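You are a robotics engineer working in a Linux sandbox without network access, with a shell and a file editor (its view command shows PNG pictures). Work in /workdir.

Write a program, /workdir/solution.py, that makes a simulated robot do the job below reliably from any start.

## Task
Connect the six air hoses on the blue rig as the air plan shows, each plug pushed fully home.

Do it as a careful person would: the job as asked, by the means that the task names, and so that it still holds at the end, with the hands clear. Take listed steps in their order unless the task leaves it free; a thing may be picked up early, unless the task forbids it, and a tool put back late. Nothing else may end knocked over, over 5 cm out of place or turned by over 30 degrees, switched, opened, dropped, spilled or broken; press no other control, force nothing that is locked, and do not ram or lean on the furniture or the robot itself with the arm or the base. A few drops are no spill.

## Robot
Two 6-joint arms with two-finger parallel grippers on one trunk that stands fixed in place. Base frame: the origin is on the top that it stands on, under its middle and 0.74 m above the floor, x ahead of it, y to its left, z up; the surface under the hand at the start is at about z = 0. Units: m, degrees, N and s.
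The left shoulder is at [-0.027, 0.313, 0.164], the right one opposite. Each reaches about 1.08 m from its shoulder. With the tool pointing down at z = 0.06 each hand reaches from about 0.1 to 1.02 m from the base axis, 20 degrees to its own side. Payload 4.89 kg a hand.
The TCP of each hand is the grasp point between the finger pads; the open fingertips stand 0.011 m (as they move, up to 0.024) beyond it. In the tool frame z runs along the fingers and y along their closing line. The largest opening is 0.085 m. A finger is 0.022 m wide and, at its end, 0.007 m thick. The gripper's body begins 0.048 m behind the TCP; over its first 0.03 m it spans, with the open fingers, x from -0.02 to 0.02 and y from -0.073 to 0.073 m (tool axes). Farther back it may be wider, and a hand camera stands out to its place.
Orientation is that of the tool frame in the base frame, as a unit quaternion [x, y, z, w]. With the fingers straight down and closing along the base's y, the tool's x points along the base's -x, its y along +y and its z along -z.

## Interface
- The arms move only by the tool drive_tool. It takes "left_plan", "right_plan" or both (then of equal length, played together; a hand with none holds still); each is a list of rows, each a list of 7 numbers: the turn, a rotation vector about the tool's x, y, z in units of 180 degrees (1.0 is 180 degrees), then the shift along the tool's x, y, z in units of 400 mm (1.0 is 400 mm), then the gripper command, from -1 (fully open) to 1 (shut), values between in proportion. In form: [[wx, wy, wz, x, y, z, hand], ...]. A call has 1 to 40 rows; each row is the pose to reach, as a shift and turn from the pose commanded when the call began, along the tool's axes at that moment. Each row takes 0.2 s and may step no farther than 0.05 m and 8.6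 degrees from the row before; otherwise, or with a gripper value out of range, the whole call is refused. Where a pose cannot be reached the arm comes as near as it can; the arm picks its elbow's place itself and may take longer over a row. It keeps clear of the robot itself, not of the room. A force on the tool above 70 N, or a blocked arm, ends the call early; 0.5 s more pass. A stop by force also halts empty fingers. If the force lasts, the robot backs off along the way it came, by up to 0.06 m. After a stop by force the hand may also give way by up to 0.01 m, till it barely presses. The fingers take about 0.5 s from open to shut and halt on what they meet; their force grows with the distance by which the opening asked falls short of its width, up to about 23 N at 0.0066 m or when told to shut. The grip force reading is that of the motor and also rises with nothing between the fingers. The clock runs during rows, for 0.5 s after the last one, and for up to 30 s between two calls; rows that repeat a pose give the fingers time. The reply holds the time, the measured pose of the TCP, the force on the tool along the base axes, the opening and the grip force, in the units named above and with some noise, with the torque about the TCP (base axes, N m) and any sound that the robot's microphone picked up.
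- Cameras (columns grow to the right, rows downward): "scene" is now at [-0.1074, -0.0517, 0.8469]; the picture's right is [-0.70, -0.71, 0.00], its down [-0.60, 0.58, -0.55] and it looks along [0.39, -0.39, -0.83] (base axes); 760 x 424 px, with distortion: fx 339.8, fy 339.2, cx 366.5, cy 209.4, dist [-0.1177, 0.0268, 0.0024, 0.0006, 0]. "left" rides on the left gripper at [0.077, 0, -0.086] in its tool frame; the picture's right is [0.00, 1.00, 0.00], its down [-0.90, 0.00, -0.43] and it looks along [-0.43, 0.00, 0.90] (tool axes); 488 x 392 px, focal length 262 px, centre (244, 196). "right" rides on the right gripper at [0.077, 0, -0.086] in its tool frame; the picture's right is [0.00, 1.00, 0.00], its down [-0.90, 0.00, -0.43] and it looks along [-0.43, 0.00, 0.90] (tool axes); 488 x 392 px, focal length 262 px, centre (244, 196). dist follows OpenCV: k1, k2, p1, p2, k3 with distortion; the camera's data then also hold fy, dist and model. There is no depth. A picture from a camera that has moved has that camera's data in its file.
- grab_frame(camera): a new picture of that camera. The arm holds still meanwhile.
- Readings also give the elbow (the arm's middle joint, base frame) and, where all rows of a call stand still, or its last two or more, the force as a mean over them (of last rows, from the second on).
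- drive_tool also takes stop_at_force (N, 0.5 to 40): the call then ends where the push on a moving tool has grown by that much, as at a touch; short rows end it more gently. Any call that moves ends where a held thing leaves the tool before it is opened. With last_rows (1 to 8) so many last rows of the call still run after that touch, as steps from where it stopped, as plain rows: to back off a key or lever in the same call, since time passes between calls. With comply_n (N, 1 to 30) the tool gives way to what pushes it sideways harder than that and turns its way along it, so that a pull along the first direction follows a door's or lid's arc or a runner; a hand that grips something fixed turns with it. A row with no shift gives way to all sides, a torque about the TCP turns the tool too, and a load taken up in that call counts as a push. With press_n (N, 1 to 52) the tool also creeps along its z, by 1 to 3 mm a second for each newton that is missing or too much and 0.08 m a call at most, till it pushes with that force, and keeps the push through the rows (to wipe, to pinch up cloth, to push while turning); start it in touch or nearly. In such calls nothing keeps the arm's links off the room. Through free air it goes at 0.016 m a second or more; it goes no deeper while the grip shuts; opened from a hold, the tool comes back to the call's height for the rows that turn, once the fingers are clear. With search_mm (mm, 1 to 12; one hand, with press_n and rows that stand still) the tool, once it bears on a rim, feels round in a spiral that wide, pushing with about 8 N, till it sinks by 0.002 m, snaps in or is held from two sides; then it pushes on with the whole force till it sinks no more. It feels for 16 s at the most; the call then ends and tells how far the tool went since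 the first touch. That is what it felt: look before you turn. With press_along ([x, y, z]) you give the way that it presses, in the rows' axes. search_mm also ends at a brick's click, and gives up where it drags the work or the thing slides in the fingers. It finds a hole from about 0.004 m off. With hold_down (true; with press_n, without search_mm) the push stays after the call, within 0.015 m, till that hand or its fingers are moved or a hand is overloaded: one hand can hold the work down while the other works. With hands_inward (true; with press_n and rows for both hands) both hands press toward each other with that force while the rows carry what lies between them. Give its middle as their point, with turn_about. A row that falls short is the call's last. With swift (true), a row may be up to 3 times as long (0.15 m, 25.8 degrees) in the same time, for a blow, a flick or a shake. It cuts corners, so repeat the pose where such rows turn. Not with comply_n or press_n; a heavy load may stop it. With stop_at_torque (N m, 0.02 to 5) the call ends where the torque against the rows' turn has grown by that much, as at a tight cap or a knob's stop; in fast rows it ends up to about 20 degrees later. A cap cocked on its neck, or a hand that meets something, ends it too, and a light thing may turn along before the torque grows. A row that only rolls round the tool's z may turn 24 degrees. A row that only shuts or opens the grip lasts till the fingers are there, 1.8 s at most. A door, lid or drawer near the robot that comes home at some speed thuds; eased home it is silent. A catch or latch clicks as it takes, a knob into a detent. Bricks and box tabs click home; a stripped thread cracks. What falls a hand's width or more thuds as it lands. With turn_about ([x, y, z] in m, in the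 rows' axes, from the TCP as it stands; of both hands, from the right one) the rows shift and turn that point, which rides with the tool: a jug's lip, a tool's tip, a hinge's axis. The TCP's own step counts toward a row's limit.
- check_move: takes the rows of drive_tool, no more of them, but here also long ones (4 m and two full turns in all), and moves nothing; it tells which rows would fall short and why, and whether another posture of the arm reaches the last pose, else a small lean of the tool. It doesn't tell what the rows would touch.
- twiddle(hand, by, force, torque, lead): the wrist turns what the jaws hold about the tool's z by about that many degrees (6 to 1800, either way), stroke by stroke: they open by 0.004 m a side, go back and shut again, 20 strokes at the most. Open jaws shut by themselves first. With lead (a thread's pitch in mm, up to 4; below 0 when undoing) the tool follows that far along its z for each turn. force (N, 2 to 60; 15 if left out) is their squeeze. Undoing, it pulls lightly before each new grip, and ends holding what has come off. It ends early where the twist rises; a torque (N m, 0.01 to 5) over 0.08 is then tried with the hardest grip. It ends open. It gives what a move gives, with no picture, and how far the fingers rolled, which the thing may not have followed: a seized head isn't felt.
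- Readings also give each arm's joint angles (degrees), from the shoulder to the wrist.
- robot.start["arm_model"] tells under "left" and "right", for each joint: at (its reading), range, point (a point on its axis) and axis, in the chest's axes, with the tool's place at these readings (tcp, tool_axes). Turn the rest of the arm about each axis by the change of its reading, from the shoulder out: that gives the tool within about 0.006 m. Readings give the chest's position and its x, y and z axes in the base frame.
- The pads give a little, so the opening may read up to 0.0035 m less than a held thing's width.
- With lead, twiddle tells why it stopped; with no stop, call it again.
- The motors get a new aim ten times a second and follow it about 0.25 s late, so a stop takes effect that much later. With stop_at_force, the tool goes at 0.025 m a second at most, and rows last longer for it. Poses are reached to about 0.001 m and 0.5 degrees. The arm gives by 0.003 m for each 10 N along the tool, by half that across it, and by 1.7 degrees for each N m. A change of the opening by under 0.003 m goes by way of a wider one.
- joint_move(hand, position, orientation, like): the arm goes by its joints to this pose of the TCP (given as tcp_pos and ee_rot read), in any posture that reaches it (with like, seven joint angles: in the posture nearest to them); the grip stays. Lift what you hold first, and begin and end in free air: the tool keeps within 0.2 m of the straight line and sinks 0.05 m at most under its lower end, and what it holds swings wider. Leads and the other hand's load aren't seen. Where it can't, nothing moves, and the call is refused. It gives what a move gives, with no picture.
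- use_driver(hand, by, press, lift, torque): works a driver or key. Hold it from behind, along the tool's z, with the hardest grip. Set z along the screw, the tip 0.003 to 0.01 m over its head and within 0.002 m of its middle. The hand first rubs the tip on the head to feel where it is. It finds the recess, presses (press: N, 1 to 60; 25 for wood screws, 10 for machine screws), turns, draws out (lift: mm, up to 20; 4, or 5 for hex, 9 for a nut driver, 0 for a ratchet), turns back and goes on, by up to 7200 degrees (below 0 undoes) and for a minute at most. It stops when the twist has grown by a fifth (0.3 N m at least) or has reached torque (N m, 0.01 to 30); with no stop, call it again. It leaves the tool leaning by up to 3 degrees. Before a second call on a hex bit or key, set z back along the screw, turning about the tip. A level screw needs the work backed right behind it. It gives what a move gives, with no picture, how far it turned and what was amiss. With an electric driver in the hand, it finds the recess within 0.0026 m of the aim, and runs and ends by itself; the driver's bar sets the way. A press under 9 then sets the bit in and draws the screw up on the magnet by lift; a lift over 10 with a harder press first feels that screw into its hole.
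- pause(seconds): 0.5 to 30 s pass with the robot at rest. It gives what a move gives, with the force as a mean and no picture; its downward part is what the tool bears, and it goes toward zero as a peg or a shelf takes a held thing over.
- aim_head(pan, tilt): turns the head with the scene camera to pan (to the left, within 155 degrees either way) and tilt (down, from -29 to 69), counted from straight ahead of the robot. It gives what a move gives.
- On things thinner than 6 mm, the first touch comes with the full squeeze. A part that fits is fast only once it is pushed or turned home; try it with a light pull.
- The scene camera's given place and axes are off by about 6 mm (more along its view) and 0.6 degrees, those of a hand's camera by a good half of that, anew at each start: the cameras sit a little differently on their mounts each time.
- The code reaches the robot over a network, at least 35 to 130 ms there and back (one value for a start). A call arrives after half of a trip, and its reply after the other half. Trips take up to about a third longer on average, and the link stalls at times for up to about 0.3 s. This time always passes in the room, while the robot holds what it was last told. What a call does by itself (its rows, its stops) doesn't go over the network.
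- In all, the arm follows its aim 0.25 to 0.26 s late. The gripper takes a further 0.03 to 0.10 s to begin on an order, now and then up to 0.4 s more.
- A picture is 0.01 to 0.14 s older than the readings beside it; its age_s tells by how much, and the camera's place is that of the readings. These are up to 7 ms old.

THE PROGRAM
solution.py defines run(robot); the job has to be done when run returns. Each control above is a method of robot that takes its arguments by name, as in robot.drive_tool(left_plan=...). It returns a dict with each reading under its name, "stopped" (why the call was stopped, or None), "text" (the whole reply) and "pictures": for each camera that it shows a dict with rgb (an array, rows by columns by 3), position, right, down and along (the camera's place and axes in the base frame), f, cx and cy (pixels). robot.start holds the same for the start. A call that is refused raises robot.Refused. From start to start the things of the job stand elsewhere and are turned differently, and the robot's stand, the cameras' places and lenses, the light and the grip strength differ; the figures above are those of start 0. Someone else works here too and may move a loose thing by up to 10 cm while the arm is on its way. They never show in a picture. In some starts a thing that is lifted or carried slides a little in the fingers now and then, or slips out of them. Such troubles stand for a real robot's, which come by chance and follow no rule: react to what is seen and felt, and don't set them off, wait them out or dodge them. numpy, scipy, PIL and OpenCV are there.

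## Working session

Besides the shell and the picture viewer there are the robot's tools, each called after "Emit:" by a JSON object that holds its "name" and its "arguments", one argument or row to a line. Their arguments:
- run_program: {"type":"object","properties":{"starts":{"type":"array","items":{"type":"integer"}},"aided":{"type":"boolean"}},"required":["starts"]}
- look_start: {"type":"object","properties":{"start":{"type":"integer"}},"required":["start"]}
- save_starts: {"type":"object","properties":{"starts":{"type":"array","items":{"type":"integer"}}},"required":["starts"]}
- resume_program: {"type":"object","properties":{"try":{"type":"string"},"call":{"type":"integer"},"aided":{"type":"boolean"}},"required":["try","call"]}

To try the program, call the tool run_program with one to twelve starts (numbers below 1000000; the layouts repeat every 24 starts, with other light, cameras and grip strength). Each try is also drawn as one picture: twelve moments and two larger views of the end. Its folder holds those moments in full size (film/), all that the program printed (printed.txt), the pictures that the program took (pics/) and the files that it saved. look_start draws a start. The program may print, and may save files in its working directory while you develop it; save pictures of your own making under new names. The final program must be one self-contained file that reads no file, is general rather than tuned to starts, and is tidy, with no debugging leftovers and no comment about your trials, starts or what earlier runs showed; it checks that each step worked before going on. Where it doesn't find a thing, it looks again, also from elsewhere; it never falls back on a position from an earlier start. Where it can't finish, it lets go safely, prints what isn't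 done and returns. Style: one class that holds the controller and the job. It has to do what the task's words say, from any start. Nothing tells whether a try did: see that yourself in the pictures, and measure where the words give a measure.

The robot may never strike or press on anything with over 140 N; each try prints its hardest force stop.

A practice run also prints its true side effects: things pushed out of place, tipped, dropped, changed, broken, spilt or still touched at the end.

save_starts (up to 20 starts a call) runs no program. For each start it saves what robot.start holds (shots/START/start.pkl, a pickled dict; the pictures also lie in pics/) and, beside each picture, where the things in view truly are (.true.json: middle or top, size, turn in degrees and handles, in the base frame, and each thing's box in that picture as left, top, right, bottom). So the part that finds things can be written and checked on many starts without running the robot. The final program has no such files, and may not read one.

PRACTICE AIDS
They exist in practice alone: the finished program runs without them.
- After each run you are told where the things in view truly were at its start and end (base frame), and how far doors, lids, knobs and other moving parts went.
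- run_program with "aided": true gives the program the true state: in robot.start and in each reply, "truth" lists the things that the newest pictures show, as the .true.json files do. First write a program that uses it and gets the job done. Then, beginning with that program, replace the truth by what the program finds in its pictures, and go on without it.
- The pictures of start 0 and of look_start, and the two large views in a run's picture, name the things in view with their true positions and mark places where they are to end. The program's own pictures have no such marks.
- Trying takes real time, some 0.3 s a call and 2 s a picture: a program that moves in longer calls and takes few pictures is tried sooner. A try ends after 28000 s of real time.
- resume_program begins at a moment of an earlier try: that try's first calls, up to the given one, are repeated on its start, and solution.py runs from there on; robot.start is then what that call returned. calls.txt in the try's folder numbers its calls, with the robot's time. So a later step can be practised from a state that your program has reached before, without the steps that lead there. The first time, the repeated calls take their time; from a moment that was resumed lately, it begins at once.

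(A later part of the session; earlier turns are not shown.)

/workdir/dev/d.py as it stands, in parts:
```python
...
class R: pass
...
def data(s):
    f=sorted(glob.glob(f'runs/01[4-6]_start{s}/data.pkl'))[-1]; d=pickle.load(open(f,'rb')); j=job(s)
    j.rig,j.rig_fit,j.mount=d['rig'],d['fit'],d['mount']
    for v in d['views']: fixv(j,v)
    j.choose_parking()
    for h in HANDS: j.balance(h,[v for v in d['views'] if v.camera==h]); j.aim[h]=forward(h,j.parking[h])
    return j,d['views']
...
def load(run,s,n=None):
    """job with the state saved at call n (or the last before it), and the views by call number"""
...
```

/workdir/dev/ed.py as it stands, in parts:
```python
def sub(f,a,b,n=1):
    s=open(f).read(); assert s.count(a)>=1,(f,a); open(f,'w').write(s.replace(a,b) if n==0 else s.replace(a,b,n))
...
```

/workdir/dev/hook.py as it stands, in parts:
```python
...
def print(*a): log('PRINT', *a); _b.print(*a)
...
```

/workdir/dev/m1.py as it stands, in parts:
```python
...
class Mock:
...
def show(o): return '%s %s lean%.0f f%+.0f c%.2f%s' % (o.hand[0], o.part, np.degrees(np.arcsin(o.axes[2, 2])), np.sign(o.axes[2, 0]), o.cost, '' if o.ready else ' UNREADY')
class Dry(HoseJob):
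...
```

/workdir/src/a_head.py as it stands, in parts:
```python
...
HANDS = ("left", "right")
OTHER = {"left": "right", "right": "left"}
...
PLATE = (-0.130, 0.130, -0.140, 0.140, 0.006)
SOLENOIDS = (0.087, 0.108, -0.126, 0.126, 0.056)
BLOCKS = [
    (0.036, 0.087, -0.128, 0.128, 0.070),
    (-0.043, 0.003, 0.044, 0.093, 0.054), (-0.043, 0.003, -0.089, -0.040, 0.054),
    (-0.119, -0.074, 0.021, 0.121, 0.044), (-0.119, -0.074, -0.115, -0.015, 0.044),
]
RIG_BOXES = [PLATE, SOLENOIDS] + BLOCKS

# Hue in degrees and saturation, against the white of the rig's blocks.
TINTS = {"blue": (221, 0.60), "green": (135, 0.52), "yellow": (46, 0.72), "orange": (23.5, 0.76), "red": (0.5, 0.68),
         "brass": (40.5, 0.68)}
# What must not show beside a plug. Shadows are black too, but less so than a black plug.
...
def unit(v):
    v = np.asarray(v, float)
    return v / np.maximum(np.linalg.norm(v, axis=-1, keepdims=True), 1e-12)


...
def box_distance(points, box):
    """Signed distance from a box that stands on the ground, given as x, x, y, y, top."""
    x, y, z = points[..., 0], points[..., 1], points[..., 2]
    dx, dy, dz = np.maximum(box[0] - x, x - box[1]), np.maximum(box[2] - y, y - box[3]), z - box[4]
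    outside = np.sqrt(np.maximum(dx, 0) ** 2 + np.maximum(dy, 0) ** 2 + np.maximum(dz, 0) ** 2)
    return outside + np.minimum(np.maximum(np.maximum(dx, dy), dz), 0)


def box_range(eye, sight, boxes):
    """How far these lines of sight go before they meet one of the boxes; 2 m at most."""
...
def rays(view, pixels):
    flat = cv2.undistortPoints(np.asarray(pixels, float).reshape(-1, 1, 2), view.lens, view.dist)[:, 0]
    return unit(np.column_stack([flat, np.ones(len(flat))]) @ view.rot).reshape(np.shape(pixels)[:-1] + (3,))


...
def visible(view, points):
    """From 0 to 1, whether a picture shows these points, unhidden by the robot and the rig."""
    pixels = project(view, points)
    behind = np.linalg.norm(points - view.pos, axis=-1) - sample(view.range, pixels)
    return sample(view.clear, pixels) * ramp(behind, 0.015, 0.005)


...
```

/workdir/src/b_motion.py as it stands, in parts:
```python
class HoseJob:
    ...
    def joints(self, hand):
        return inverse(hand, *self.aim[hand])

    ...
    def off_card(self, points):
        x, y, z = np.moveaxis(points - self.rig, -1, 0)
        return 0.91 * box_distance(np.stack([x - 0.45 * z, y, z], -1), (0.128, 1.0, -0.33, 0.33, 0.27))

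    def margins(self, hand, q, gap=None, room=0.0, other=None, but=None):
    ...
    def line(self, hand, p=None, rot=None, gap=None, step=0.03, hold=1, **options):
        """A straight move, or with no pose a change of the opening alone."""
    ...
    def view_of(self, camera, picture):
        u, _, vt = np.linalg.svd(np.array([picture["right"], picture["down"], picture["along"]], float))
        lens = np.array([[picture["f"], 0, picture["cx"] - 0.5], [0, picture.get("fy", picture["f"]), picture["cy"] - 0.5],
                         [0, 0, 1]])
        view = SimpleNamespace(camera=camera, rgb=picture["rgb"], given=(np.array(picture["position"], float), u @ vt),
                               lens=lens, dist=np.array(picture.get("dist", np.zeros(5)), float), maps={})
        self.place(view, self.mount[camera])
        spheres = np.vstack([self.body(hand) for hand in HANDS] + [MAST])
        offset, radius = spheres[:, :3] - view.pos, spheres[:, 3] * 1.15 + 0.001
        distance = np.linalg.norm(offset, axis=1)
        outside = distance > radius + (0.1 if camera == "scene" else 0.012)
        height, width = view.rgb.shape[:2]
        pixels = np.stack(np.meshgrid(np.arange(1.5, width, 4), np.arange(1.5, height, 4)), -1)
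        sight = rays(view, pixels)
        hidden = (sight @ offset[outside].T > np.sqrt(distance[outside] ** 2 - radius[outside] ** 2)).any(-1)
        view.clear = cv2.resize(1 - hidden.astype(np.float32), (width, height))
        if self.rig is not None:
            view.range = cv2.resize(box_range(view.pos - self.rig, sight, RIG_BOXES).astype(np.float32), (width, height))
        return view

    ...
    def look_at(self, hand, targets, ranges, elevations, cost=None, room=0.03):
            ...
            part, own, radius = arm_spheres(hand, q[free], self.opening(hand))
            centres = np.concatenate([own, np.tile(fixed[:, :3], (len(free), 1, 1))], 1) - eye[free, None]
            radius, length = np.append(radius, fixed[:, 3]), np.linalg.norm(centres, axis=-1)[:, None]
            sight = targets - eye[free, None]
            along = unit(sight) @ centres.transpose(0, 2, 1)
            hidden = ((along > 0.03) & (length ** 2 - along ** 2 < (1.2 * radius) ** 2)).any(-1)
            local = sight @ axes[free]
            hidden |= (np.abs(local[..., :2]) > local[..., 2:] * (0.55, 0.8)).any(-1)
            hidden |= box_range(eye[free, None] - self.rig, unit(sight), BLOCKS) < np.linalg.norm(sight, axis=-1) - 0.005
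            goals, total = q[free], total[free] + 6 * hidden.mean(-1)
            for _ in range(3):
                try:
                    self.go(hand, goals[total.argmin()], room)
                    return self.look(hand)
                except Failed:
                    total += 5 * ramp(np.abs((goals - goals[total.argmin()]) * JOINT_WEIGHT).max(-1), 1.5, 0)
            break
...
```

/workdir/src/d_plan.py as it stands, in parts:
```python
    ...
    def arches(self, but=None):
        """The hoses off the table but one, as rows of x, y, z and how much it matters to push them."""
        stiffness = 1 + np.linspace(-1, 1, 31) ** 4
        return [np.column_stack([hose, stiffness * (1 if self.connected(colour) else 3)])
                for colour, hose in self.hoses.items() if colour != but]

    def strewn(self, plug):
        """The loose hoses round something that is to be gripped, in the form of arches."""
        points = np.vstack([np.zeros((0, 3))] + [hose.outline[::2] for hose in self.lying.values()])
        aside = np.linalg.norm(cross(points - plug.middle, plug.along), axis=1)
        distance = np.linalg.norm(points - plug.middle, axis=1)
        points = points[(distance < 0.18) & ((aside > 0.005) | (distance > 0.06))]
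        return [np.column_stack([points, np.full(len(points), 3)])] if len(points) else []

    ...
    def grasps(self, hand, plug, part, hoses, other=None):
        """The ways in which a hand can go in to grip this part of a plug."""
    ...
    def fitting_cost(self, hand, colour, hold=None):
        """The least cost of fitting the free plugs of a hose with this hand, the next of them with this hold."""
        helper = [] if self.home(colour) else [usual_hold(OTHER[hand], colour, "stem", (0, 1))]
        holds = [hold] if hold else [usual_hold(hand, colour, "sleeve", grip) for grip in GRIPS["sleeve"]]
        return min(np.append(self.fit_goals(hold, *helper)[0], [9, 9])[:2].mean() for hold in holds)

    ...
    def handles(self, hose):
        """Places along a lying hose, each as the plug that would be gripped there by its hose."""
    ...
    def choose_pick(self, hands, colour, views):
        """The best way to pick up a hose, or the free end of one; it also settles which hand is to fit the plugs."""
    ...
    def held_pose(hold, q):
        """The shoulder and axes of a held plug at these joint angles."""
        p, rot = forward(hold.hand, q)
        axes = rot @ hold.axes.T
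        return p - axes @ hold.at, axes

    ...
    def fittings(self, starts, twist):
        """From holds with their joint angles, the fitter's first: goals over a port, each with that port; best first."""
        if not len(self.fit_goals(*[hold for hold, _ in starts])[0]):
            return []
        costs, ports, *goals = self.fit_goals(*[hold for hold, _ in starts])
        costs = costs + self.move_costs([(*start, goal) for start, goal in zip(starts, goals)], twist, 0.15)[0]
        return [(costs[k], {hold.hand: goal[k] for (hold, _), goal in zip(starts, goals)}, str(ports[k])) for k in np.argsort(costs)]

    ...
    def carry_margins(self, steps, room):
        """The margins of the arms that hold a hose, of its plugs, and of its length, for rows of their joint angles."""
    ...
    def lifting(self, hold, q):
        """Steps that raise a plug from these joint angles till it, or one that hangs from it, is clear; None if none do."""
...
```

```bash
cd /workdir; cat dev/hook.py dev/r1.py dev/m1.py dev/d.py dev/ed.py; cat lg.sh sm.sh
```

```text
# ---- development only
import builtins as _b, time as _time, pickle as _pickle
_LOG = open('log.txt', 'w')
def log(*a): _b.print(*a, file=_LOG, flush=True)
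np.set_printoptions(precision=4, suppress=True, linewidth=200)
class Spy:
    def __init__(s, robot):
        s.r, s.start, s.Refused, s.n, s.truth, s.t0 = robot, robot.start, robot.Refused, 0, robot.start.get('truth'), _time.time()
    def __getattr__(s, name):
        f = getattr(s.r, name)
        def call(**k):
            t = _time.time(); r = f(**k); s.n += 1
            if name == 'grab_frame': s.truth = r.get('truth')
            elif name == 'drive_tool':
                h = 'left' if 'left_plan' in k else 'right'
                odd = [x[:60] for x in (r['stopped'], r.get('heard'), *[q for q in r if 'out of reach' in q]) if x]
                F = r.get(h + '_mean force', r[h + '_contact_force'])
                if odd or np.linalg.norm(F) > 3 or VERBOSE:
                    log('   #%d %s rows %d t %.0f F %s gap %s %s %s' % (s.n, h, len(k[h + '_plan']), r['time'], F, r[h + '_finger_gap'], {a: b for a, b in k.items() if a[-5:] != '_plan' and a != 'press_along'} or '', odd or ''))
            return r
        return call
VERBOSE = False
_drive = HoseJob.drive
def drive(s, poses, **o):
    ok = _drive(s, poses, **o); hand = next(iter(poses)); points, rots = poses[hand]
    if s.state['stopped'] and ('blocked' in s.state['stopped'] or 'passed' in s.state['stopped']):
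        q = inverse(hand, *s.pose(hand)); log('BLOCK', s.state['stopped'][:200], '| q', np.degrees(q).round(1), 'tcp', s.pose(hand)[0], 'aim', points[-1], 'margins', s.margins(hand, q)[:11].round(3), 'other', np.degrees(s.joints(HANDS[hand == 'left'])).round(0))
    short = [k for k in s.state if 'out of reach' in k]
    if short:
        log('SHORT', [l for l in s.state['text'].split('\n') if 'reach' in l])
        for h in poses: q = inverse(h, *s.pose(h)); log('  ', h, np.degrees(q).round(), s.margins(h, q)[:11].round(3))
    return ok
HoseJob.drive = drive

def _wrap(name, fmt):
    f = getattr(HoseJob, name)
    def g(s, *a, **k):
        t = _time.process_time()
        try: r = f(s, *a, **k)
        except Failed as e:
            log(' !', name, 'failed:', e); raise
        log(' ', name, '#%d' % s.robot.n, fmt(s, r, *a), '(%.0f s)' % (_time.process_time() - t)); return r
    setattr(HoseJob, name, g)
def show(o):
    return '%s %s lean%.0f f%+.0f c%.2f%s from%.0f' % (o.hand[0], o.part, np.degrees(np.arcsin(o.axes[2, 2])), np.sign(o.axes[2, 0]), o.cost, '' if o.ready else ' UNREADY', np.degrees(np.arctan2(-(o.frame @ o.axes)[1, 2], -(o.frame @ o.axes)[0, 2])) % 360)
def where(s):
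    t = []
    for h, hold in s.held.items():
        p, ax = s.held_pose(hold, s.joints(h)); t.append('%s %s %s' % (h[0], p.round(3), ax[:, 2].round(2)))
    return ' '.join(t)
def tru(s, c):
    return [(np.array(t.get('middle', t.get('top'))), t.get('turn')) for t in (s.robot.truth or []) if t['name'] == c + ' hose plug']
def plugs_text(ps): return ' | '.join('%s %s %.2f' % (p.shoulder, p.along.round(2), p.score) for p in ps)
_wrap('find_plugs', lambda s, r, c, *a: '%s: %s' % (c, plugs_text(r)))
_wrap('choose_pick', lambda s, r, h, c, v: '%s %s' % (c, r and show(r) + ' fitter ' + r.fitter))
_wrap('carry', lambda s, r, e: 'c%.2f (%d of %d) %s %s twist %.0f' % (r[0], [x is r for x in e].index(True), len(e), r[2:] or '', where(s), np.degrees(s.twist)))
_wrap('take', lambda s, r, o, v: '%s gap %s' % (show(o), s.state[o.hand + '_finger_gap']))
_wrap('push_home', lambda s, r, o, p: '%s %s %s' % (p, r, [l[-28:] for l in s.state['text'].split('\n') if 'search' in l or 'touch' in l]))
_wrap('calibrate', lambda s, r, h: '%s %d %s' % (h, len(r), s.rig_fit.get(h)))
_look = HoseJob.look
VIEWS = []
def look(s, c):
    v = _look(s, c); v.truth = s.robot.truth; v.n = s.robot.n; VIEWS.append(slim(v)); return v
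HoseJob.look = look
def dump(j):
    vs = VIEWS
    _pickle.dump(dict(views=vs, rig=j.rig, fit=j.rig_fit, mount=j.mount, white=j.white), open('data.pkl', 'wb'))
def dangle(s, hand, colour, port, tag):
    s.look(hand); home = s.port(port, hand)
    log('   ', tag, 'tcp', s.pose(hand)[0] - home, [(np.array(t['centre']) - home).round(3).tolist() + [t['yaw'], t['tilt']] for t in s.robot.truth or [] if t['name'] == colour + ' hose plug'],
        [(np.array(t['corners']) - home).round(3).tolist() for t in s.robot.truth or [] if t['name'] == colour + ' air hose'])

def true_plugs(s, colour, ref=0):
    return [(np.array(t['centre']) - ref).round(3).tolist() + [t['yaw'], t['tilt']] for t in s.robot.truth or [] if t['name'] == colour + ' hose plug']
_wrap('sight_plug', lambda s, r, h, c: '%s truth %s' % (r and [v.n for v in r], true_plugs(s, c)))
_wrap('sight_lying', lambda s, r, c: 'under %s truth %s' % (s.lying[c].under, true_plugs(s, c)))
_inspect = HoseJob.inspect
def inspect(s):
    log('== inspect #%d' % s.robot.n); save_state(s); n = len(VIEWS); seated = dict(s.seated); _inspect(s)
    log('CHECK', [k for k in seated if k not in s.seated], 'views', [v.n for v in VIEWS[n:]])
HoseJob.inspect = inspect
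def print(*a): log('PRINT', *a); _b.print(*a)
_work = HoseJob.work_on
def work_on(s, c):
    log('==', c, '#%d t %.0f' % (s.robot.n, s.state['time'])); save_state(s)
    try: _work(s, c)
    except Failed as e:
        log(' !! ', e); s.dev_fails = getattr(s, 'dev_fails', 0) + 1
        if s.dev_fails >= MAX_FAILS: raise KeyboardInterrupt
        raise
HoseJob.work_on = work_on
MAX_FAILS = 5
def slim(v): return SimpleNamespace(**{**vars(v), 'maps': {}, 'range': None, 'clear': (v.clear * 255).astype(np.uint8)})
def save_state(s):
    d = {k: v for k, v in vars(s).items() if k not in ('robot', 'state', 'overview', 'plans')}
    d['overview'] = [v.n for v in s.overview]
    d['state'] = {k: v for k, v in s.state.items() if k != 'pictures'}
    _pickle.dump(d, open('state%04d.pkl' % s.robot.n, 'wb'))


def restore(j, run, start, n):
    f = '/workdir/runs/%03d_start%d/' % (run, start)
    d = _pickle.load(open(f + 'state%04d.pkl' % n, 'rb')); d.pop('state'); d.pop('dev_fails', 0); vars(j).update(d); j.robot.n = n
    want = j.overview; V = {}
    for v in _pickle.load(open(f + 'data.pkl', 'rb'))['views']:
        if v.n <= n: VIEWS.append(SimpleNamespace(**vars(v)))
        if v.n in want:
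            j.place(v, j.mount[v.camera]); v.clear = v.clear.astype(np.float32) / 255; h, w = v.clear.shape
            px = np.stack(np.meshgrid(np.arange(1.5, w, 4), np.arange(1.5, h, 4)), -1)
            v.range = cv2.resize(box_range(v.pos - j.rig, rays(v, px), RIG_BOXES).astype(np.float32), (w, h)); V[v.n] = v
    j.overview = [V[i] for i in j.overview]
def find_resume(robot):
    import glob
    t = robot.start['time']; best = None
    for f in glob.glob('/workdir/runs/*/state*.pkl'):
        if int(f.split('/')[3][:3]) in RESUME_RUNS:
            st = _pickle.load(open(f, 'rb'))['state']
            e = abs(st['time'] - t) + 100 * np.abs(np.r_[st['left_tcp_pos'], st['right_tcp_pos']] - np.r_[robot.start['left_tcp_pos'], robot.start['right_tcp_pos']]).sum()
            if best is None or e < best[0]: best = (e, f)
    a = best[1].split('/'); log('resume', best)
    return int(a[3][:3]), int(a[3].split('start')[1]), int(a[4][5:9])
def run(robot):
    import traceback
    robot = Spy(robot); j = HoseJob(robot)
    try:
        j.run()
    except (Exception, KeyboardInterrupt): log(traceback.format_exc())
    finally: dump(j)
    log('done %.0f s' % (_time.time() - robot.t0), j.seated)
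exec(open('dev/d.py').read())
import traceback
class Mock:
    class Refused(Exception): pass
    def __init__(s,j): s.j=j; s.t=0
    def drive_tool(s,**k):
        j=s.j; st=dict(j.state); st.update(text='',stopped=None,heard=None)
        for h in HANDS:
            if h+'_plan' in k:
                rows=np.array(k[h+'_plan']); p,r=j.aim[h]
                d=np.linalg.norm(np.diff(np.vstack([np.zeros(3),rows[:,3:6]*0.4]),axis=0),axis=1)
                R_=Rotation.from_rotvec(np.vstack([np.zeros(3),rows[:,:3]*np.pi])); a=np.degrees((R_[:-1].inv()*R_[1:]).magnitude())
                assert d.max()<=0.05 and a.max()<=8.6,(d.max(),a.max())
                dt=0.5+np.maximum(0.2,d/0.025*('stop_at_force' in k)).sum()
                st[h+'_tcp_pos']=p+r@rows[-1,3:6]*0.4; st[h+'_ee_rot']=Rotation.from_matrix(r@R_[-1].as_matrix()).as_quat()
                st[h+'_finger_gap']=j.gap[h] if j.gap[h]>0 else WIDTHS[j.want[h]]
        if 'press_n' in k: st['heard']='snap'; h=[x[:-5] for x in k if x.endswith('_plan')][0]; st[h+'_tcp_pos']=st[h+'_tcp_pos']-0.035*UP; dt=6
        s.t+=dt; st['time']=s.t
        return st
def show(o): return '%s %s lean%.0f f%+.0f c%.2f%s' % (o.hand[0], o.part, np.degrees(np.arcsin(o.axes[2, 2])), np.sign(o.axes[2, 0]), o.cost, '' if o.ready else ' UNREADY')
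class Dry(HoseJob):
    def look(s,c): return SimpleNamespace(pos=s.aim[c][0]+s.aim[c][1]@CAMERA_AT)
    def clutter(s,o,v): return 0
    def find_hose(s,*a): return True
    def note_crossings(s,*a): pass
    def inspect(s): pass
    def pinned(s,p,v): return True
    def find_plugs(s,colour,views,*a):
        g=s.loose[colour]
        if s.home(colour): return [plug_at(colour,g.shoulder,g.along)]
        d=heading(s.rng.uniform(0,360)); return [plug_at(colour,g.shoulder+0.05*d,unit(-UP+0.45*heading(s.rng.uniform(0,360))))]
    def sight_again(s,o,v): return o.plug.shoulder,o.plug.along
    def take(s,o,v): s.want[o.hand]=o.part; HoseJob.take(s,o,v); s.txt+=' [%s]'%show(o)
    def carry(s,e):
        r=HoseJob.carry(s,e); s.txt+=' c%.2f(%d/%d)%s tw%.0f'%(r[0],[x is r for x in e].index(True),len(e),r[2] if r[2:] else '',np.degrees(s.twist)); return r
L=pickle.load(open('tmp/lying.pkl','rb'))
def dry(st):
    r=R(); r.start=pickle.load(open(f'shots/{st%24}/start.pkl','rb')); j=Dry(r); j.robot=Mock(j); j.want={}; vars(j).update(L[st]); j.lying=dict(j.lying)
    for h in j.lying.values(): h.plugs=[plug_at(p.colour,p.shoulder,p.along,p.score) for p in h.plugs]
    j.choose_parking(); j.working='right'
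    for h in HANDS: j.aim[h]=forward(h,j.parking[h])
    print('== start',st,j.rig.round(2)); fails=0
    while j.next_hose() and fails<4:
        c=j.next_hose(); j.txt=''; t0=j.robot.t; c0=time.process_time()
        while not j.connected(c) and fails<4 and j.next_hose()==c:
            try: j.work_on(c)
            except Failed as e:
                j.txt+=' !!%s'%e; fails+=2; j.failures[c]+=1; tb=traceback.extract_tb(e.__traceback__); j.txt+=str([f.name for f in tb][2:])
                pickle.dump({k:v for k,v in vars(j).items() if k not in ('robot','plans')},open('tmp/dry%d.pkl'%st,'wb'))
        print('%-6s t%.0f cpu%.0f'%(c,j.robot.t-t0,time.process_time()-c0),j.txt,flush=True)
    return j
if __name__=='__main__':
    for st in map(int,sys.argv[1:]): dry(st)
import os; os.environ["OPENBLAS_NUM_THREADS"]="1"
import pickle,sys,time,os,glob
os.chdir('/workdir/tmp'); exec(''.join(open(f).read() for f in sorted(glob.glob('/workdir/src/*.py')))); os.chdir('/workdir')
np.set_printoptions(precision=4, suppress=True, linewidth=200)
class R: pass
def job(s):
    r=R(); r.start=pickle.load(open(f'shots/{s%24}/start.pkl','rb')); return HoseJob(r)
def fixv(j,v):
    v.clear=v.clear.astype(np.float32)/255; h,w=v.clear.shape; v.maps={}
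    px=np.stack(np.meshgrid(np.arange(1.5,w,4),np.arange(1.5,h,4)),-1)
    v.range=cv2.resize(box_range(v.pos-j.rig,rays(v,px),RIG_BOXES).astype(np.float32),(w,h))
def data(s):
    f=sorted(glob.glob(f'runs/01[4-6]_start{s}/data.pkl'))[-1]; d=pickle.load(open(f,'rb')); j=job(s)
    j.rig,j.rig_fit,j.mount=d['rig'],d['fit'],d['mount']
    for v in d['views']: fixv(j,v)
    j.choose_parking()
    for h in HANDS: j.balance(h,[v for v in d['views'] if v.camera==h]); j.aim[h]=forward(h,j.parking[h])
    return j,d['views']
STARTS=[0,2,6,7,8,12,13,14,21]
_D={}
def load(run,s,n=None):
    """job with the state saved at call n (or the last before it), and the views by call number"""
    f=f'runs/{run:03d}_start{s}'
    if f not in _D: _D[f]=pickle.load(open(f+'/data.pkl','rb'))
    d=_D[f]; j=job(s)
    st=sorted(glob.glob(f+'/state*.pkl')); st=[x for x in st if n is None or int(x[-8:-4])<=n][-1]
    vars(j).update(pickle.load(open(st,'rb')))
    V={}
    for v in d['views']:
        if v.clear.dtype==np.uint8:
            j.place(v,j.mount[v.camera]); fixv(j,v)
        V[v.n]=v
    j.overview=[V[i] for i in (sum(j.overview.values(),[]) if isinstance(j.overview,dict) else j.overview) if i in V]
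    return j,V
def truth(v,name): return [t for t in v.truth or [] if t['name']==name]
def crop(v,p,r=50,z=3,marks=()):
    c=project(v,p); M=np.array([[z,0,z*(r-c[0])],[0,z,z*(r-c[1])]]); im=cv2.warpAffine(v.rgb,M,(2*r*z,2*r*z),flags=cv2.INTER_CUBIC)[...,::-1].copy()
    cl=cv2.warpAffine(v.clear,M,(2*r*z,2*r*z)); im[(cl>0.3)&(cl<0.7)]=(0,255,255)
    for m in marks:
        q=(project(v,m)@M[:,:2].T+M[:,2]).reshape(-1,2)
        for a in q: cv2.circle(im,tuple(np.round(a).astype(int).tolist()),2,(255,0,255),-1)
    cv2.putText(im,str(v.n),(5,15),0,0.5,(0,255,255),1); return im
def sheet(ims,cols,out='tmp/m.png'):
    ims=list(ims)
    while len(ims)%cols: ims.append(ims[0]*0)
    cv2.imwrite(out,np.vstack([np.hstack(ims[i:i+cols]) for i in range(0,len(ims),cols)]))
def sub(f,a,b,n=1):
    s=open(f).read(); assert s.count(a)>=1,(f,a); open(f,'w').write(s.replace(a,b) if n==0 else s.replace(a,b,n))
A='/workdir/src/a_head.py'; B='/workdir/src/b_motion.py'; C='/workdir/src/c_plugs.py'; D='/workdir/src/d_plan.py'; E='/workdir/src/e_job.py'
# usage: lg.sh RUN START [from-pattern]
grep -v "press_n\|stop_at_force': 8} $\|^  File\|^    [a-z~^]\|^Traceback\|^During\|^$\|^     " /workdir/runs/$(printf %03d $1)_start$2/log.txt | cut -c1-${W:-210}
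for d in /workdir/runs/$(printf %03d $1)_start*; do echo "-- $(basename $d)"; grep "^ !!\|^done\|Error\|SHORT\|MOVE\|force'\] *$\|^CHECK" $d/log.txt | cut -c1-200; done
```

```bash
cd /workdir; grep -n -B14 -A3 "slipped\|did not go in" runs/031_start6/log.txt | cut -c1-220 | tail -70; echo ------; grep -n -B14 -A3 "did not go in\|yellow hose slipped" runs/031_start2/log.txt | cut -c1-220 | tail -60
```

```text
65-  sight_lying #144 under [] truth [[0.403, 0.041, 0.007, -119.0, 90], [0.385, 0.012, 0.007, -124.0, 90]] (5 s)
66-  choose_pick #144 green l sleeve lean25 f+1 c0.08 from326 fitter left (0 s)
67-  take #149 l sleeve lean25 f+1 c0.08 from326 gap 0.0141 (0 s)
68-== green #149 t 471
69-  carry #151 c0.29 (0 of 16)  l [0.516 0.098 0.563] [ 0.65 -0.73  0.2 ] twist 0 (1 s)
70-  find_plugs #156 green: [0.454  0.1289 0.3182] [ 0.19 -0.38 -0.91] 0.99 | [0.4394 0.183  0.3148] [ 0.07 -0.01 -1.  ] 0.49 | [0.5261 0.1807 0.3139] [-0.04 -0.65 -0.76] 0.38 (2 s)
71-  sight_plug #156 [153, 156] truth [[0.453, 0.129, 0.319, -45.0, 26], [0.519, 0.098, 0.561, 50.0, 101]] (2 s)
72-  take #161 r stem lean0 f+1 c0.03 from220 gap 0.0061 (0 s)
73-== green #161 t 511
74- ! carry failed: no way to carry the hose on
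75- !!  no way to carry the hose on
76-PRINT no way to carry the hose on; trying again
77-== green #161 t 511
78-   #162 left rows 26 t 545 F [0.3, 0.9, 0.7] gap 0.0  ['stopped in row 19 (left hand): the held thing left the tool;']
79: ! carry failed: the green hose slipped from the left hand
80: !!  the green hose slipped from the left hand
81:PRINT the green hose slipped from the left hand; trying again
82-== green #164 t 550
83-  carry #167 c0.08 (0 of 16)  r [0.465 0.159 0.631] [ 0.53 -0.71  0.47] twist 0 (0 s)
84-  find_plugs #172 green: [0.3438 0.2256 0.3311] [-0.57  0.13 -0.81] 0.52 | [0.331  0.2412 0.3351] [-0.51  0.03 -0.86] 0.50 (2 s)
--
134-   #272 right rows 1 t 955 F [2.57, -0.8, 6.29] gap 0.0136 {'press_n': 18, 'search_mm': 6} ['stopped in row 1 (right hand): it sank and bears again, or i']
135-   #273 right rows 13 t 957 F [-0.8, -1.1, 3.5] gap 0.0136 {'stop_at_force': 18} ['stopped in row 7 (right hand): the force on the tool changed']
136-   #274 right rows 2 t 958 F [-0.26, -0.74, 3.44] gap 0.0176  
137-   #275 right rows 2 t 960 F [-0.3, -0.86, 3.24] gap 0.0136  
138-   #276 right rows 10 t 961 F [-1.3, -0.4, 2.7] gap 0.0136 {'stop_at_force': 18} ['stopped in row 4 (right hand): the force on the tool changed']
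139-   #279 right rows 1 t 980 F [0.89, -0.28, 7.5] gap 0.0136 {'press_n': 18, 'search_mm': 6} ['stopped in row 1 (right hand): it sank and bears again, or i']
140-   #280 right rows 8 t 982 F [1.9, -1.4, 7.2] gap 0.0136 {'stop_at_force': 18} ['stopped in row 7 (right hand): the force on the tool changed']
141-   #281 right rows 2 t 988 F [0.61, -0.11, 4.26] gap 0.0179  
142-   #282 right rows 2 t 990 F [0.87, -0.13, 4.55] gap 0.0141  
143-   #283 right rows 7 t 991 F [2.3, 0.7, 7.0] gap 0.0141 {'stop_at_force': 18} ['stopped in row 5 (right hand): the force on the tool changed']
144-   #285 right rows 6 t 996 F [4.9, -1.1, 1.3] gap 0.0141 {'stop_at_force': 6} ['stopped in row 5 (right hand): the force on the tool changed']
145-   #286 right rows 1 t 1014 F [4.04, -0.77, 6.86] gap 0.0141 {'press_n': 18, 'search_mm': 6} 
146-   #288 right rows 8 t 1019 F [3.2, 0.2, -1.2] gap 0.0141 {'stop_at_force': 10} 
147-  push_home #288 LIFT DOWN False [] (0 s)
148: !!  the blue plug did not go in
149:PRINT the blue plug did not go in; trying again
150-== blue #288 t 1019
151-   #289 right rows 22 t 1024 F [6.4, 4.1, -5.3] gap 0.0141 {'stop_at_force': 10} ['stopped in row 4 (right hand): the force on the tool changed']
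152- ! carry failed: the hose was held up on the way
------
37-  choose_pick #94 yellow r sleeve lean48 f+1 c0.03 from344 fitter right (0 s)
38-  take #99 r sleeve lean48 f+1 c0.03 from344 gap 0.014 (0 s)
39-== yellow #99 t 314
40-  carry #101 c0.32 (0 of 16)  r [ 0.36  -0.166  0.623] [-0.7   0.66  0.29] twist 0 (1 s)
41-  find_plugs #107 yellow: [ 0.3827 -0.2352  0.3635] [-0.4   0.14 -0.9 ] 0.98 (2 s)
42-  sight_plug #107 [103, 107] truth [[0.36, -0.165, 0.618, -139.0, 107], [0.384, -0.236, 0.365, -43.0, 27]] (2 s)
43-  take #112 l stem lean0 f+1 c0.00 from144 gap 0.0058 (0 s)
44-== yellow #112 t 362
45-  carry #114 c1.22 (0 of 27) ('4',) r [ 0.423 -0.583  0.17 ] [ 0. -0. -1.] l [ 0.497 -0.555  0.243] [ 0.28  0.56 -0.78] twist 95 (1 s)
46-   #116 right rows 1 t 387 F [0.64, -0.89, 3.64] gap 0.0136 {'press_n': 18, 'search_mm': 6} ['stopped in row 1 (right hand): it sank and bears again, or i']
47-   #117 right rows 7 t 389 F [1.3, 0.2, 4.9] gap 0.0136 {'stop_at_force': 18} ['stopped in row 6 (right hand): the force on the tool changed']
48-   #118 right rows 2 t 391 F [-0.02, 0.48, 3.57] gap 0.0184  
49-   #119 right rows 2 t 392 F [-5.33, 0.53, 4.9] gap 0.0007  
50-   #120 right rows 7 t 394 F [-5.0, -1.5, 5.9] gap 0.0007 {'stop_at_force': 18} ['stopped in row 3 (right hand): the force on the tool changed']
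51: ! push_home failed: the yellow hose slipped from the right hand
52: !!  the yellow hose slipped from the right hand
53:PRINT the yellow hose slipped from the right hand; trying again
54-== yellow #122 t 400
55-  carry #126 c0.25 (0 of 16)  l [ 0.384 -0.215  0.695] [ 0.66 -0.09  0.74] twist 95 (0 s)
56-  find_plugs #130 yellow: [ 0.3192 -0.2054  0.406 ] [-0.73  0.08 -0.68] 0.94 (2 s)
```

```bash
cd /workdir; cat > dev/t12.py <<'EOF'
exec(open('dev/m1.py').read().split("if __name__")[0])
r=R(); r.start=pickle.load(open('shots/12/start.pkl','rb')); j=Dry(r); j.robot=Mock(j); vars(j).update(pickle.load(open('tmp/dry12.pkl','rb')))
print(j.rig, j.seated)
for p in j.lying['yellow'].plugs: print(p.shoulder,p.along,p.score)
print(j.lying['yellow'].line[::4].round(3))
for h in HANDS:
    print(h,'ideal',j.fitting_cost(h,'yellow'))
    for part in ('sleeve','stem','hose'):
        for p in j.lying['yellow'].plugs+(j.handles(j.lying['yellow']) if part=='hose' else []):
            o=j.grasps(h,p,part,j.arches()+j.strewn(p))
            print(h,part,p.middle.round(3),len(o),[ (round(x.cost,2), j.lifting(x,x.q) is not None) for x in sorted(o,key=lambda x:x.cost)[:4]])
print(j.choose_pick(HANDS,'yellow',[]), )
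EOF
time python3 dev/t12.py
```

```text
[ 0.2033 -0.0094  0.    ] {'BLOW': 'orange', '5': 'orange'}
[0.4517 0.1367 0.0012] [ 0.2943 -0.878  -0.3774] 0.9532379091160498
[ 0.4999 -0.023   0.007 ] [-0.0234 -0.9997  0.    ] 0.9463126449116942
[[0.442 0.165 0.013]
 [0.436 0.194 0.023]
 [0.442 0.223 0.014]
 [0.449 0.216 0.003]
 [0.449 0.184 0.003]
 [0.449 0.153 0.003]
 [0.443 0.124 0.014]
 [0.432 0.1   0.032]
 [0.421 0.079 0.052]
 [0.411 0.057 0.073]]
left ideal 0.7287740051099308
left sleeve [0.448 0.147 0.006] 0 []
left sleeve [ 0.5   -0.011  0.007] 0 []
left stem [0.448 0.147 0.006] 0 []
left stem [ 0.5   -0.011  0.007] 0 []
left hose [0.448 0.147 0.006] 0 []
left hose [ 0.5   -0.011  0.007] 0 []
left hose [0.445 0.153 0.013] 0 []
left hose [0.434 0.168 0.028] 0 []
left hose [0.43  0.187 0.034] 0 []
left hose [0.414 0.211 0.003] 0 []
left hose [0.443 0.259 0.003] 0 []
left hose [0.449 0.243 0.003] 0 []
left hose [0.449 0.227 0.003] 0 []
left hose [0.449 0.211 0.003] 0 []
left hose [0.449 0.195 0.003] 0 []
left hose [0.447 0.11  0.003] 0 []
left hose [0.436 0.1   0.025] 0 []
left hose [0.427 0.089 0.034] 0 []
right ideal 0.21970588809182254
right sleeve [0.448 0.147 0.006] 0 []
right sleeve [ 0.5   -0.011  0.007] 0 []
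right stem [0.448 0.147 0.006] 0 []
right stem [ 0.5   -0.011  0.007] 0 []
right hose [0.448 0.147 0.006] 0 []
right hose [ 0.5   -0.011  0.007] 0 []
right hose [0.445 0.153 0.013] 0 []
right hose [0.434 0.168 0.028] 0 []
right hose [0.43  0.187 0.034] 0 []
right hose [0.414 0.211 0.003] 0 []
right hose [0.443 0.259 0.003] 0 []
right hose [0.449 0.243 0.003] 0 []
right hose [0.449 0.227 0.003] 0 []
right hose [0.449 0.211 0.003] 0 []
right hose [0.449 0.195 0.003] 0 []
right hose [0.447 0.11  0.003] 0 []
right hose [0.436 0.1   0.025] 0 []
right hose [0.427 0.089 0.034] 0 []
None
real	0m15.284s
user	0m12.239s
sys	0m2.151s
```

```bash
cd /workdir; cat > dev/t12.py <<'EOF'
exec(open('dev/d.py').read())
import json
for f in glob.glob('shots/12/pics/*.true.json'):
    d=json.load(open(f))
    d=d if isinstance(d,list) else d.get('things',d)
    for t in d: print(f[-22:-10],{k:v for k,v in t.items() if k in('name','centre','middle','yaw','size')})
EOF
python3 dev/t12.py | cut -c1-200; ls shots/12/pics
```

```text
cs/000_scene {'name': 'blue air hose', 'centre': [0.199, -0.281, 0.005]}
cs/000_scene {'name': 'blue hose plug', 'centre': [0.09, -0.259, 0.007], 'size': [0.014, 0.014, 0.062], 'yaw': -88.0}
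cs/000_scene {'name': 'blue hose plug', 'centre': [0.095, -0.318, 0.007], 'size': [0.014, 0.014, 0.062], 'yaw': -83.0}
cs/000_scene {'name': 'black air hose', 'centre': [0.072, 0.14, 0.013]}
cs/000_scene {'name': 'black hose plug', 'centre': [0.006, 0.132, 0.007], 'size': [0.014, 0.014, 0.062], 'yaw': -109.0}
cs/000_scene {'name': 'black hose plug', 'centre': [-0.008, 0.088, 0.007], 'size': [0.014, 0.014, 0.062], 'yaw': -108.0}
cs/000_scene {'name': 'green air hose', 'centre': [0.29, 0.396, 0.004]}
cs/000_scene {'name': 'yellow air hose', 'centre': [0.088, -0.261, 0.004]}
cs/000_scene {'name': 'yellow hose plug', 'centre': [-0.021, -0.272, 0.007], 'size': [0.014, 0.014, 0.062], 'yaw': -72.0}
cs/000_scene {'name': 'orange air hose', 'centre': [0.313, -0.253, 0.005]}
cs/000_scene {'name': 'orange hose plug', 'centre': [0.218, -0.192, 0.007], 'size': [0.014, 0.014, 0.062], 'yaw': -110.0}
cs/000_scene {'name': 'orange hose plug', 'centre': [0.2, -0.261, 0.013], 'size': [0.014, 0.014, 0.062], 'yaw': -98.0}
cs/000_scene {'name': 'red air hose', 'centre': [0.288, 0.265, 0.009]}
cs/000_scene {'name': 'red hose plug', 'centre': [0.18, 0.276, 0.007], 'size': [0.014, 0.014, 0.062], 'yaw': -83.0}
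cs/000_scene {'name': 'red hose plug', 'centre': [0.182, 0.236, 0.007], 'size': [0.014, 0.014, 0.062], 'yaw': -86.0}
cs/000_scene {'name': 'air plan', 'centre': [0.448, 0.059, 0.133], 'size': [0.42, 0.193, 0.265], 'yaw': -89.0}
cs/000_right {'name': 'blue air hose', 'centre': [0.199, -0.281, 0.005]}
cs/000_right {'name': 'blue hose plug', 'centre': [0.09, -0.259, 0.007], 'size': [0.014, 0.014, 0.062], 'yaw': -88.0}
cs/000_right {'name': 'blue hose plug', 'centre': [0.095, -0.318, 0.007], 'size': [0.014, 0.014, 0.062], 'yaw': -83.0}
cs/000_right {'name': 'black air hose', 'centre': [0.072, 0.14, 0.013]}
cs/000_right {'name': 'black hose plug', 'centre': [0.006, 0.132, 0.007], 'size': [0.014, 0.014, 0.062], 'yaw': -109.0}
cs/000_right {'name': 'black hose plug', 'centre': [-0.008, 0.088, 0.007], 'size': [0.014, 0.014, 0.062], 'yaw': -108.0}
cs/000_right {'name': 'green air hose', 'centre': [0.29, 0.396, 0.004]}
cs/000_right {'name': 'yellow air hose', 'centre': [0.088, -0.261, 0.004]}
cs/000_right {'name': 'yellow hose plug', 'centre': [-0.021, -0.272, 0.007], 'size': [0.014, 0.014, 0.062], 'yaw': -72.0}
cs/000_right {'name': 'orange air hose', 'centre': [0.313, -0.253, 0.005]}
cs/000_right {'name': 'orange hose plug', 'centre': [0.218, -0.192, 0.007], 'size': [0.014, 0.014, 0.062], 'yaw': -110.0}
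cs/000_right {'name': 'orange hose plug', 'centre': [0.2, -0.261, 0.013], 'size': [0.014, 0.014, 0.062], 'yaw': -98.0}
cs/000_right {'name': 'red air hose', 'centre': [0.288, 0.265, 0.009]}
cs/000_right {'name': 'red hose plug', 'centre': [0.18, 0.276, 0.007], 'size': [0.014, 0.014, 0.062], 'yaw': -83.0}
cs/000_right {'name': 'red hose plug', 'centre': [0.182, 0.236, 0.007], 'size': [0.014, 0.014, 0.062], 'yaw': -86.0}
cs/000_right {'name': 'air plan', 'centre': [0.448, 0.059, 0.133], 'size': [0.42, 0.193, 0.265], 'yaw': -89.0}
ics/000_left {'name': 'blue air hose', 'centre': [0.199, -0.281, 0.005]}
ics/000_left {'name': 'blue hose plug', 'centre': [0.09, -0.259, 0.007], 'size': [0.014, 0.014, 0.062], 'yaw': -88.0}
ics/000_left {'name': 'blue hose plug', 'centre': [0.095, -0.318, 0.007], 'size': [0.014, 0.014, 0.062], 'yaw': -83.0}
ics/000_left {'name': 'black air hose', 'centre': [0.072, 0.14, 0.013]}
ics/000_left {'name': 'black hose plug', 'centre': [0.006, 0.132, 0.007], 'size': [0.014, 0.014, 0.062], 'yaw': -109.0}
ics/000_left {'name': 'black hose plug', 'centre': [-0.008, 0.088, 0.007], 'size': [0.014, 0.014, 0.062], 'yaw': -108.0}
ics/000_left {'name': 'green air hose', 'centre': [0.29, 0.396, 0.004]}
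ics/000_left {'name': 'yellow air hose', 'centre': [0.088, -0.261, 0.004]}
ics/000_left {'name': 'yellow hose plug', 'centre': [-0.021, -0.272, 0.007], 'size': [0.014, 0.014, 0.062], 'yaw': -72.0}
ics/000_left {'name': 'orange air hose', 'centre': [0.313, -0.253, 0.005]}
ics/000_left {'name': 'orange hose plug', 'centre': [0.218, -0.192, 0.007], 'size': [0.014, 0.014, 0.062], 'yaw': -110.0}
ics/000_left {'name': 'orange hose plug', 'centre': [0.2, -0.261, 0.013], 'size': [0.014, 0.014, 0.062], 'yaw': -98.0}
ics/000_left {'name': 'red air hose', 'centre': [0.288, 0.265, 0.009]}
ics/000_left {'name': 'red hose plug', 'centre': [0.18, 0.276, 0.007], 'size': [0.014, 0.014, 0.062], 'yaw': -83.0}
ics/000_left {'name': 'red hose plug', 'centre': [0.182, 0.236, 0.007], 'size': [0.014, 0.014, 0.062], 'yaw': -86.0}
ics/000_left {'name': 'air plan', 'centre': [0.448, 0.059, 0.133], 'size': [0.42, 0.193, 0.265], 'yaw': -89.0}
000_left.json
000_left.png
000_left.true.json
000_right.json
000_right.png
000_right.true.json
000_scene.json
000_scene.png
000_scene.true.json
```

Emit:
{"name": "look_start", "arguments": {
  "start": 12
}}

```text
time: 0.0
left_tcp_pos: [0.4937, 0.4331, 0.3409]
left_ee_rot: [0.0, 1.0, 0.0, 0.0]
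left_contact_force: [0.0, -0.2, 0.6]
left_wrist_torque: [-0.05, 0.01, -0.02]
left_finger_gap: 0.085
left_gripper_force: 0.0
left_joint angles: [-19.7, -10.7, 0.0, 100.5, 89.8, 90.0, -19.7]
left_elbow: [-0.014, 0.3864, 0.582]
right_tcp_pos: [0.4708, -0.0608, 0.3091]
right_ee_rot: [0.0, 1.0, 0.0, 0.0]
right_contact_force: [-0.6, -0.1, -0.1]
right_wrist_torque: [-0.03, -0.01, 0.02]
right_finger_gap: 0.0854
right_gripper_force: 0.1
right_joint angles: [27.0, 5.2, 0.0, 90.1, 95.3, 90.0, 26.9]
right_elbow: [0.0899, -0.3952, 0.5864]
chest position: [-0.0001, 0.0, 0.1641]
chest axes: [[1.0, 0.0, 0.0], [0.0, 1.0, 0.0], [0.0, 0.0, 1.0]]
head pan, tilt: [7.7, 71.6]
pictures: runs/033_start12/pics/000_scene.png, runs/033_start12/pics/000_right.png, runs/033_start12/pics/000_left.png
```

```bash
cd /workdir; cat > dev/t13.py <<'EOF'
exec(open('dev/d.py').read())
import json
for s in range(24):
    T={}
    for f in glob.glob('shots/%d/pics/*.true.json'%s):
        d=json.load(open(f)); d=d if isinstance(d,list) else d.get('things',d)
        for t in d: T[(t['name'],tuple(t.get('centre',())))]=t
    for f in glob.glob('runs/0*_start%d/data.pkl'%s)[:0]: pass
    rig=[np.array(t['centre']) for t in T.values() if 'rig' in t['name']]
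    card=[t for t in T.values() if t['name']=='air plan']
    names=set(t['name'] for t in T.values() if 'hose' not in t['name'])
    P=np.array([t['centre'] for t in T.values() if 'plug' in t['name']])
    print(s,names if s<2 else '',rig, [(t['centre'],t['yaw']) for t in card], len(P), P[np.argsort(-P[:,0])[:3],:2].tolist())
EOF
python3 dev/t13.py | cut -c1-260
```

```text
0 set() [] [] 10 [[0.31, -0.879], [0.309, -0.76], [0.306, -0.326]]
1 set() [] [] 10 [[0.342, -0.015], [0.333, 0.03], [0.26, -0.648]]
2  [] [] 10 [[0.337, -0.796], [0.334, -0.753], [0.259, -0.186]]
3  [] [] 10 [[0.374, -0.169], [0.373, -0.123], [0.288, -0.78]]
4  [] [] 10 [[0.293, -0.356], [0.276, -0.399], [0.242, 0.341]]
5  [] [] 10 [[0.377, -0.139], [0.366, -0.666], [0.366, -0.184]]
6  [] [] 10 [[0.403, 0.041], [0.394, -0.79], [0.385, 0.012]]
7  [] [] 10 [[0.323, -0.385], [0.316, -0.34], [0.22, -0.909]]
8  [] [] 10 [[0.322, -0.324], [0.319, -0.276], [0.303, -0.395]]
9  [] [] 10 [[0.252, 0.119], [0.238, 0.161], [0.215, -0.498]]
10  [] [] 10 [[0.341, 0.438], [0.32, 0.397], [0.215, -0.411]]
11  [] [] 10 [[0.37, 0.041], [0.36, 0.086], [0.314, -0.588]]
12  [] [([0.448, 0.059, 0.133], -89.0)] 9 [[0.218, -0.192], [0.2, -0.261], [0.182, 0.236]]
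13  [] [] 10 [[0.261, -0.384], [0.237, -0.344], [0.189, -0.446]]
14  [] [] 10 [[0.36, -0.145], [0.354, -0.814], [0.337, -0.073]]
15  [] [] 10 [[0.352, -0.618], [0.351, -0.127], [0.346, 0.113]]
16  [] [([0.536, -0.028, 0.133], -90.0)] 8 [[0.293, -0.331], [0.286, -0.286], [0.248, 0.308]]
17  [] [] 10 [[0.285, -0.327], [0.282, -0.373], [0.217, -0.853]]
18  [] [] 10 [[0.392, 0.08], [0.363, 0.117], [0.346, -0.553]]
19  [] [] 10 [[0.328, -0.167], [0.328, -0.121], [0.321, -0.594]]
20  [] [] 10 [[0.273, -0.386], [0.259, -0.343], [0.232, -0.457]]
21  [] [] 10 [[0.382, 0.043], [0.356, -0.131], [0.354, 0.08]]
22  [] [] 10 [[0.369, -0.554], [0.36, -0.599], [0.338, -0.776]]
23  [] [([0.496, -0.17, 0.133], -85.0)] 10 [[0.294, -0.382], [0.282, -0.456], [0.266, 0.349]]
```

```bash
cd /workdir; cat > dev/e1.py <<'EOF'
exec(open('dev/ed.py').read())
sub(A,'''RIG_BOXES = [PLATE, SOLENOIDS] + BLOCKS
''','''RIG_BOXES = [PLATE, SOLENOIDS] + BLOCKS
# The room behind the rig in which the plan's card stands: a box that leans away like the card.
CARD = (0.128, 1.0, -0.33, 0.33, 0.27)
CARD_LEAN = np.array([[1, 0, 0], [0, 1, 0], [-0.45, 0, 1]])
''')
sub(B,'''        x, y, z = np.moveaxis(points - self.rig, -1, 0)
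        return 0.91 * box_distance(np.stack([x - 0.45 * z, y, z], -1), (0.128, 1.0, -0.33, 0.33, 0.27))
''','''        return 0.91 * box_distance((points - self.rig) @ CARD_LEAN, CARD)

    def sight_range(self, eye, sight):
        """How far these lines of sight go before they meet the rig or the card."""
        eye = eye - self.rig
        return np.minimum(box_range(eye, sight, RIG_BOXES), box_range(eye @ CARD_LEAN, sight @ CARD_LEAN, [CARD]))
''')
sub(B,"box_range(view.pos - self.rig, sight, RIG_BOXES).astype","self.sight_range(view.pos, sight).astype")
sub(B,"box_range(eye[free, None] - self.rig, unit(sight), BLOCKS)","self.sight_range(eye[free, None], unit(sight))")
sub(A,"unhidden by the robot and the rig","unhidden by the robot, the rig and the card")
sub('dev/d.py',"box_range(v.pos-j.rig,rays(v,px),RIG_BOXES)","j.sight_range(v.pos,rays(v,px))")
EOF
python3 dev/e1.py
cat > dev/t2.py <<'EOF'
exec(open('dev/m1.py').read().split("if __name__")[0])
r=R(); r.start=pickle.load(open('shots/2/start.pkl','rb')); j=Dry(r); j.robot=Mock(j); vars(j).update(pickle.load(open('tmp/dry2.pkl','rb')))
print(j.rig, j.seated, j.fitter, np.degrees(j.twist))
for h,o in j.held.items(): print(h,show(o),np.degrees(j.joints(h)).round(), j.held_pose(o,j.joints(h))[0], j.held_pose(o,j.joints(h))[1][:,2])
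for o in j.held.values(): o.ready=True
starts=[(j.held[n],j.joints(n)) for n in (j.fitter,OTHER[j.fitter])]
E=j.fittings(starts,j.twist); print(len(E))
names='table rig mast arm wall post card own1 own2 refused seated table+ rig+ mast+ arm+ hoses solid soft'.split(); names=['len']+['F.'+n for n in names]+['H.'+n for n in names]
for e in E[:8]:
    print(round(e[0],2),e[2],{h:np.degrees(q).round().tolist() for h,q in e[1].items()})
    t=np.linspace(0,1,30)[:,None]
    m=j.carry_margins({h:j.joints(h)+t*(q-j.joints(h)) for h,q in e[1].items()},0)
    print('   ',[(names[i],round(m[:,i].min(),3),int(m[:,i].argmin()),round(m[0,i],3),round(m[-1,i],3)) for i in range(m.shape[1]) if m[:,i].min()<0 and '+' not in names[i]])
EOF
time python3 dev/t2.py
```

```text
[ 0.3541 -0.5606  0.    ] {'5': 'orange', 'BLOW': 'orange', 'GATE SHUT': 'yellow', '4': 'yellow', '6': 'red', 'GATE OPEN': 'red'} right 0.0
right r sleeve lean48 f+1 c0.65 UNREADY [ 22. -25. 117. 124.  56. 141.] [0.341 0.01  0.395] [ 0.3024  0.9517 -0.0525]
left l stem lean20 f+1 c1.24 [ 43.  44.  56.  50.  88. 166.] [ 0.3618 -0.0524  0.1781] [ 0.0823 -0.402  -0.9119]
100
0.61 KNOCK {'right': [-15.0, -3.0, 118.0, 83.0, 118.0, 143.0], 'left': [52.0, 29.0, 86.0, 118.0, 56.0, -54.0]}
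    [('F.arm', np.float64(-0.079), 5, np.float64(0.024), np.float64(0.042)), ('H.arm', np.float64(-0.079), 5, np.float64(0.024), np.float64(0.042))]
0.7 KNOCK {'right': [-22.0, 1.0, 114.0, 77.0, 111.0, 155.0], 'left': [51.0, 30.0, 73.0, 104.0, 63.0, 26.0]}
    [('F.arm', np.float64(-0.083), 8, np.float64(0.024), np.float64(0.075)), ('H.arm', np.float64(-0.083), 8, np.float64(0.024), np.float64(0.075))]
0.8 KNOCK {'right': [-18.0, -1.0, 116.0, 80.0, 115.0, 150.0], 'left': [51.0, 30.0, 73.0, 104.0, 63.0, 26.0]}
    [('F.arm', np.float64(-0.086), 8, np.float64(0.024), np.float64(0.052)), ('H.arm', np.float64(-0.086), 8, np.float64(0.024), np.float64(0.052))]
0.9 KNOCK {'right': [-25.0, 2.0, 113.0, 75.0, 107.0, 161.0], 'left': [51.0, 30.0, 73.0, 104.0, 63.0, 26.0]}
    [('F.arm', np.float64(-0.084), 9, np.float64(0.024), np.float64(0.068)), ('H.arm', np.float64(-0.084), 9, np.float64(0.024), np.float64(0.068))]
0.92 KNOCK {'right': [-22.0, 1.0, 114.0, 77.0, 111.0, 155.0], 'left': [50.0, 38.0, 69.0, 112.0, 58.0, -83.0]}
    [('len', np.float64(-0.005), 15, np.float64(0.07), np.float64(0.11)), ('F.arm', np.float64(-0.08), 13, np.float64(0.024), np.float64(0.048)), ('H.arm', np.float64(-0.08), 13, np.float64(0.024), np.float64(0.048))]
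0.97 KNOCK {'right': [-18.0, -1.0, 116.0, 80.0, 115.0, 150.0], 'left': [52.0, 29.0, 86.0, 118.0, 56.0, -54.0]}
    [('F.arm', np.float64(-0.081), 7, np.float64(0.024), np.float64(0.035)), ('H.arm', np.float64(-0.081), 7, np.float64(0.024), np.float64(0.035))]
0.98 KNOCK {'right': [-25.0, 2.0, 113.0, 75.0, 107.0, 161.0], 'left': [50.0, 38.0, 69.0, 112.0, 58.0, -83.0]}
    [('F.arm', np.float64(-0.078), 7, np.float64(0.024), np.float64(0.059)), ('H.arm', np.float64(-0.078), 7, np.float64(0.024), np.float64(0.059))]
1.07 KNOCK {'right': [-12.0, -5.0, 122.0, 88.0, 122.0, 136.0], 'left': [52.0, 29.0, 86.0, 118.0, 56.0, -54.0]}
    [('F.arm', np.float64(-0.085), 14, np.float64(0.024), np.float64(0.038)), ('H.arm', np.float64(-0.085), 14, np.float64(0.024), np.float64(0.038))]
real	0m4.200s
user	0m3.474s
sys	0m0.581s
```

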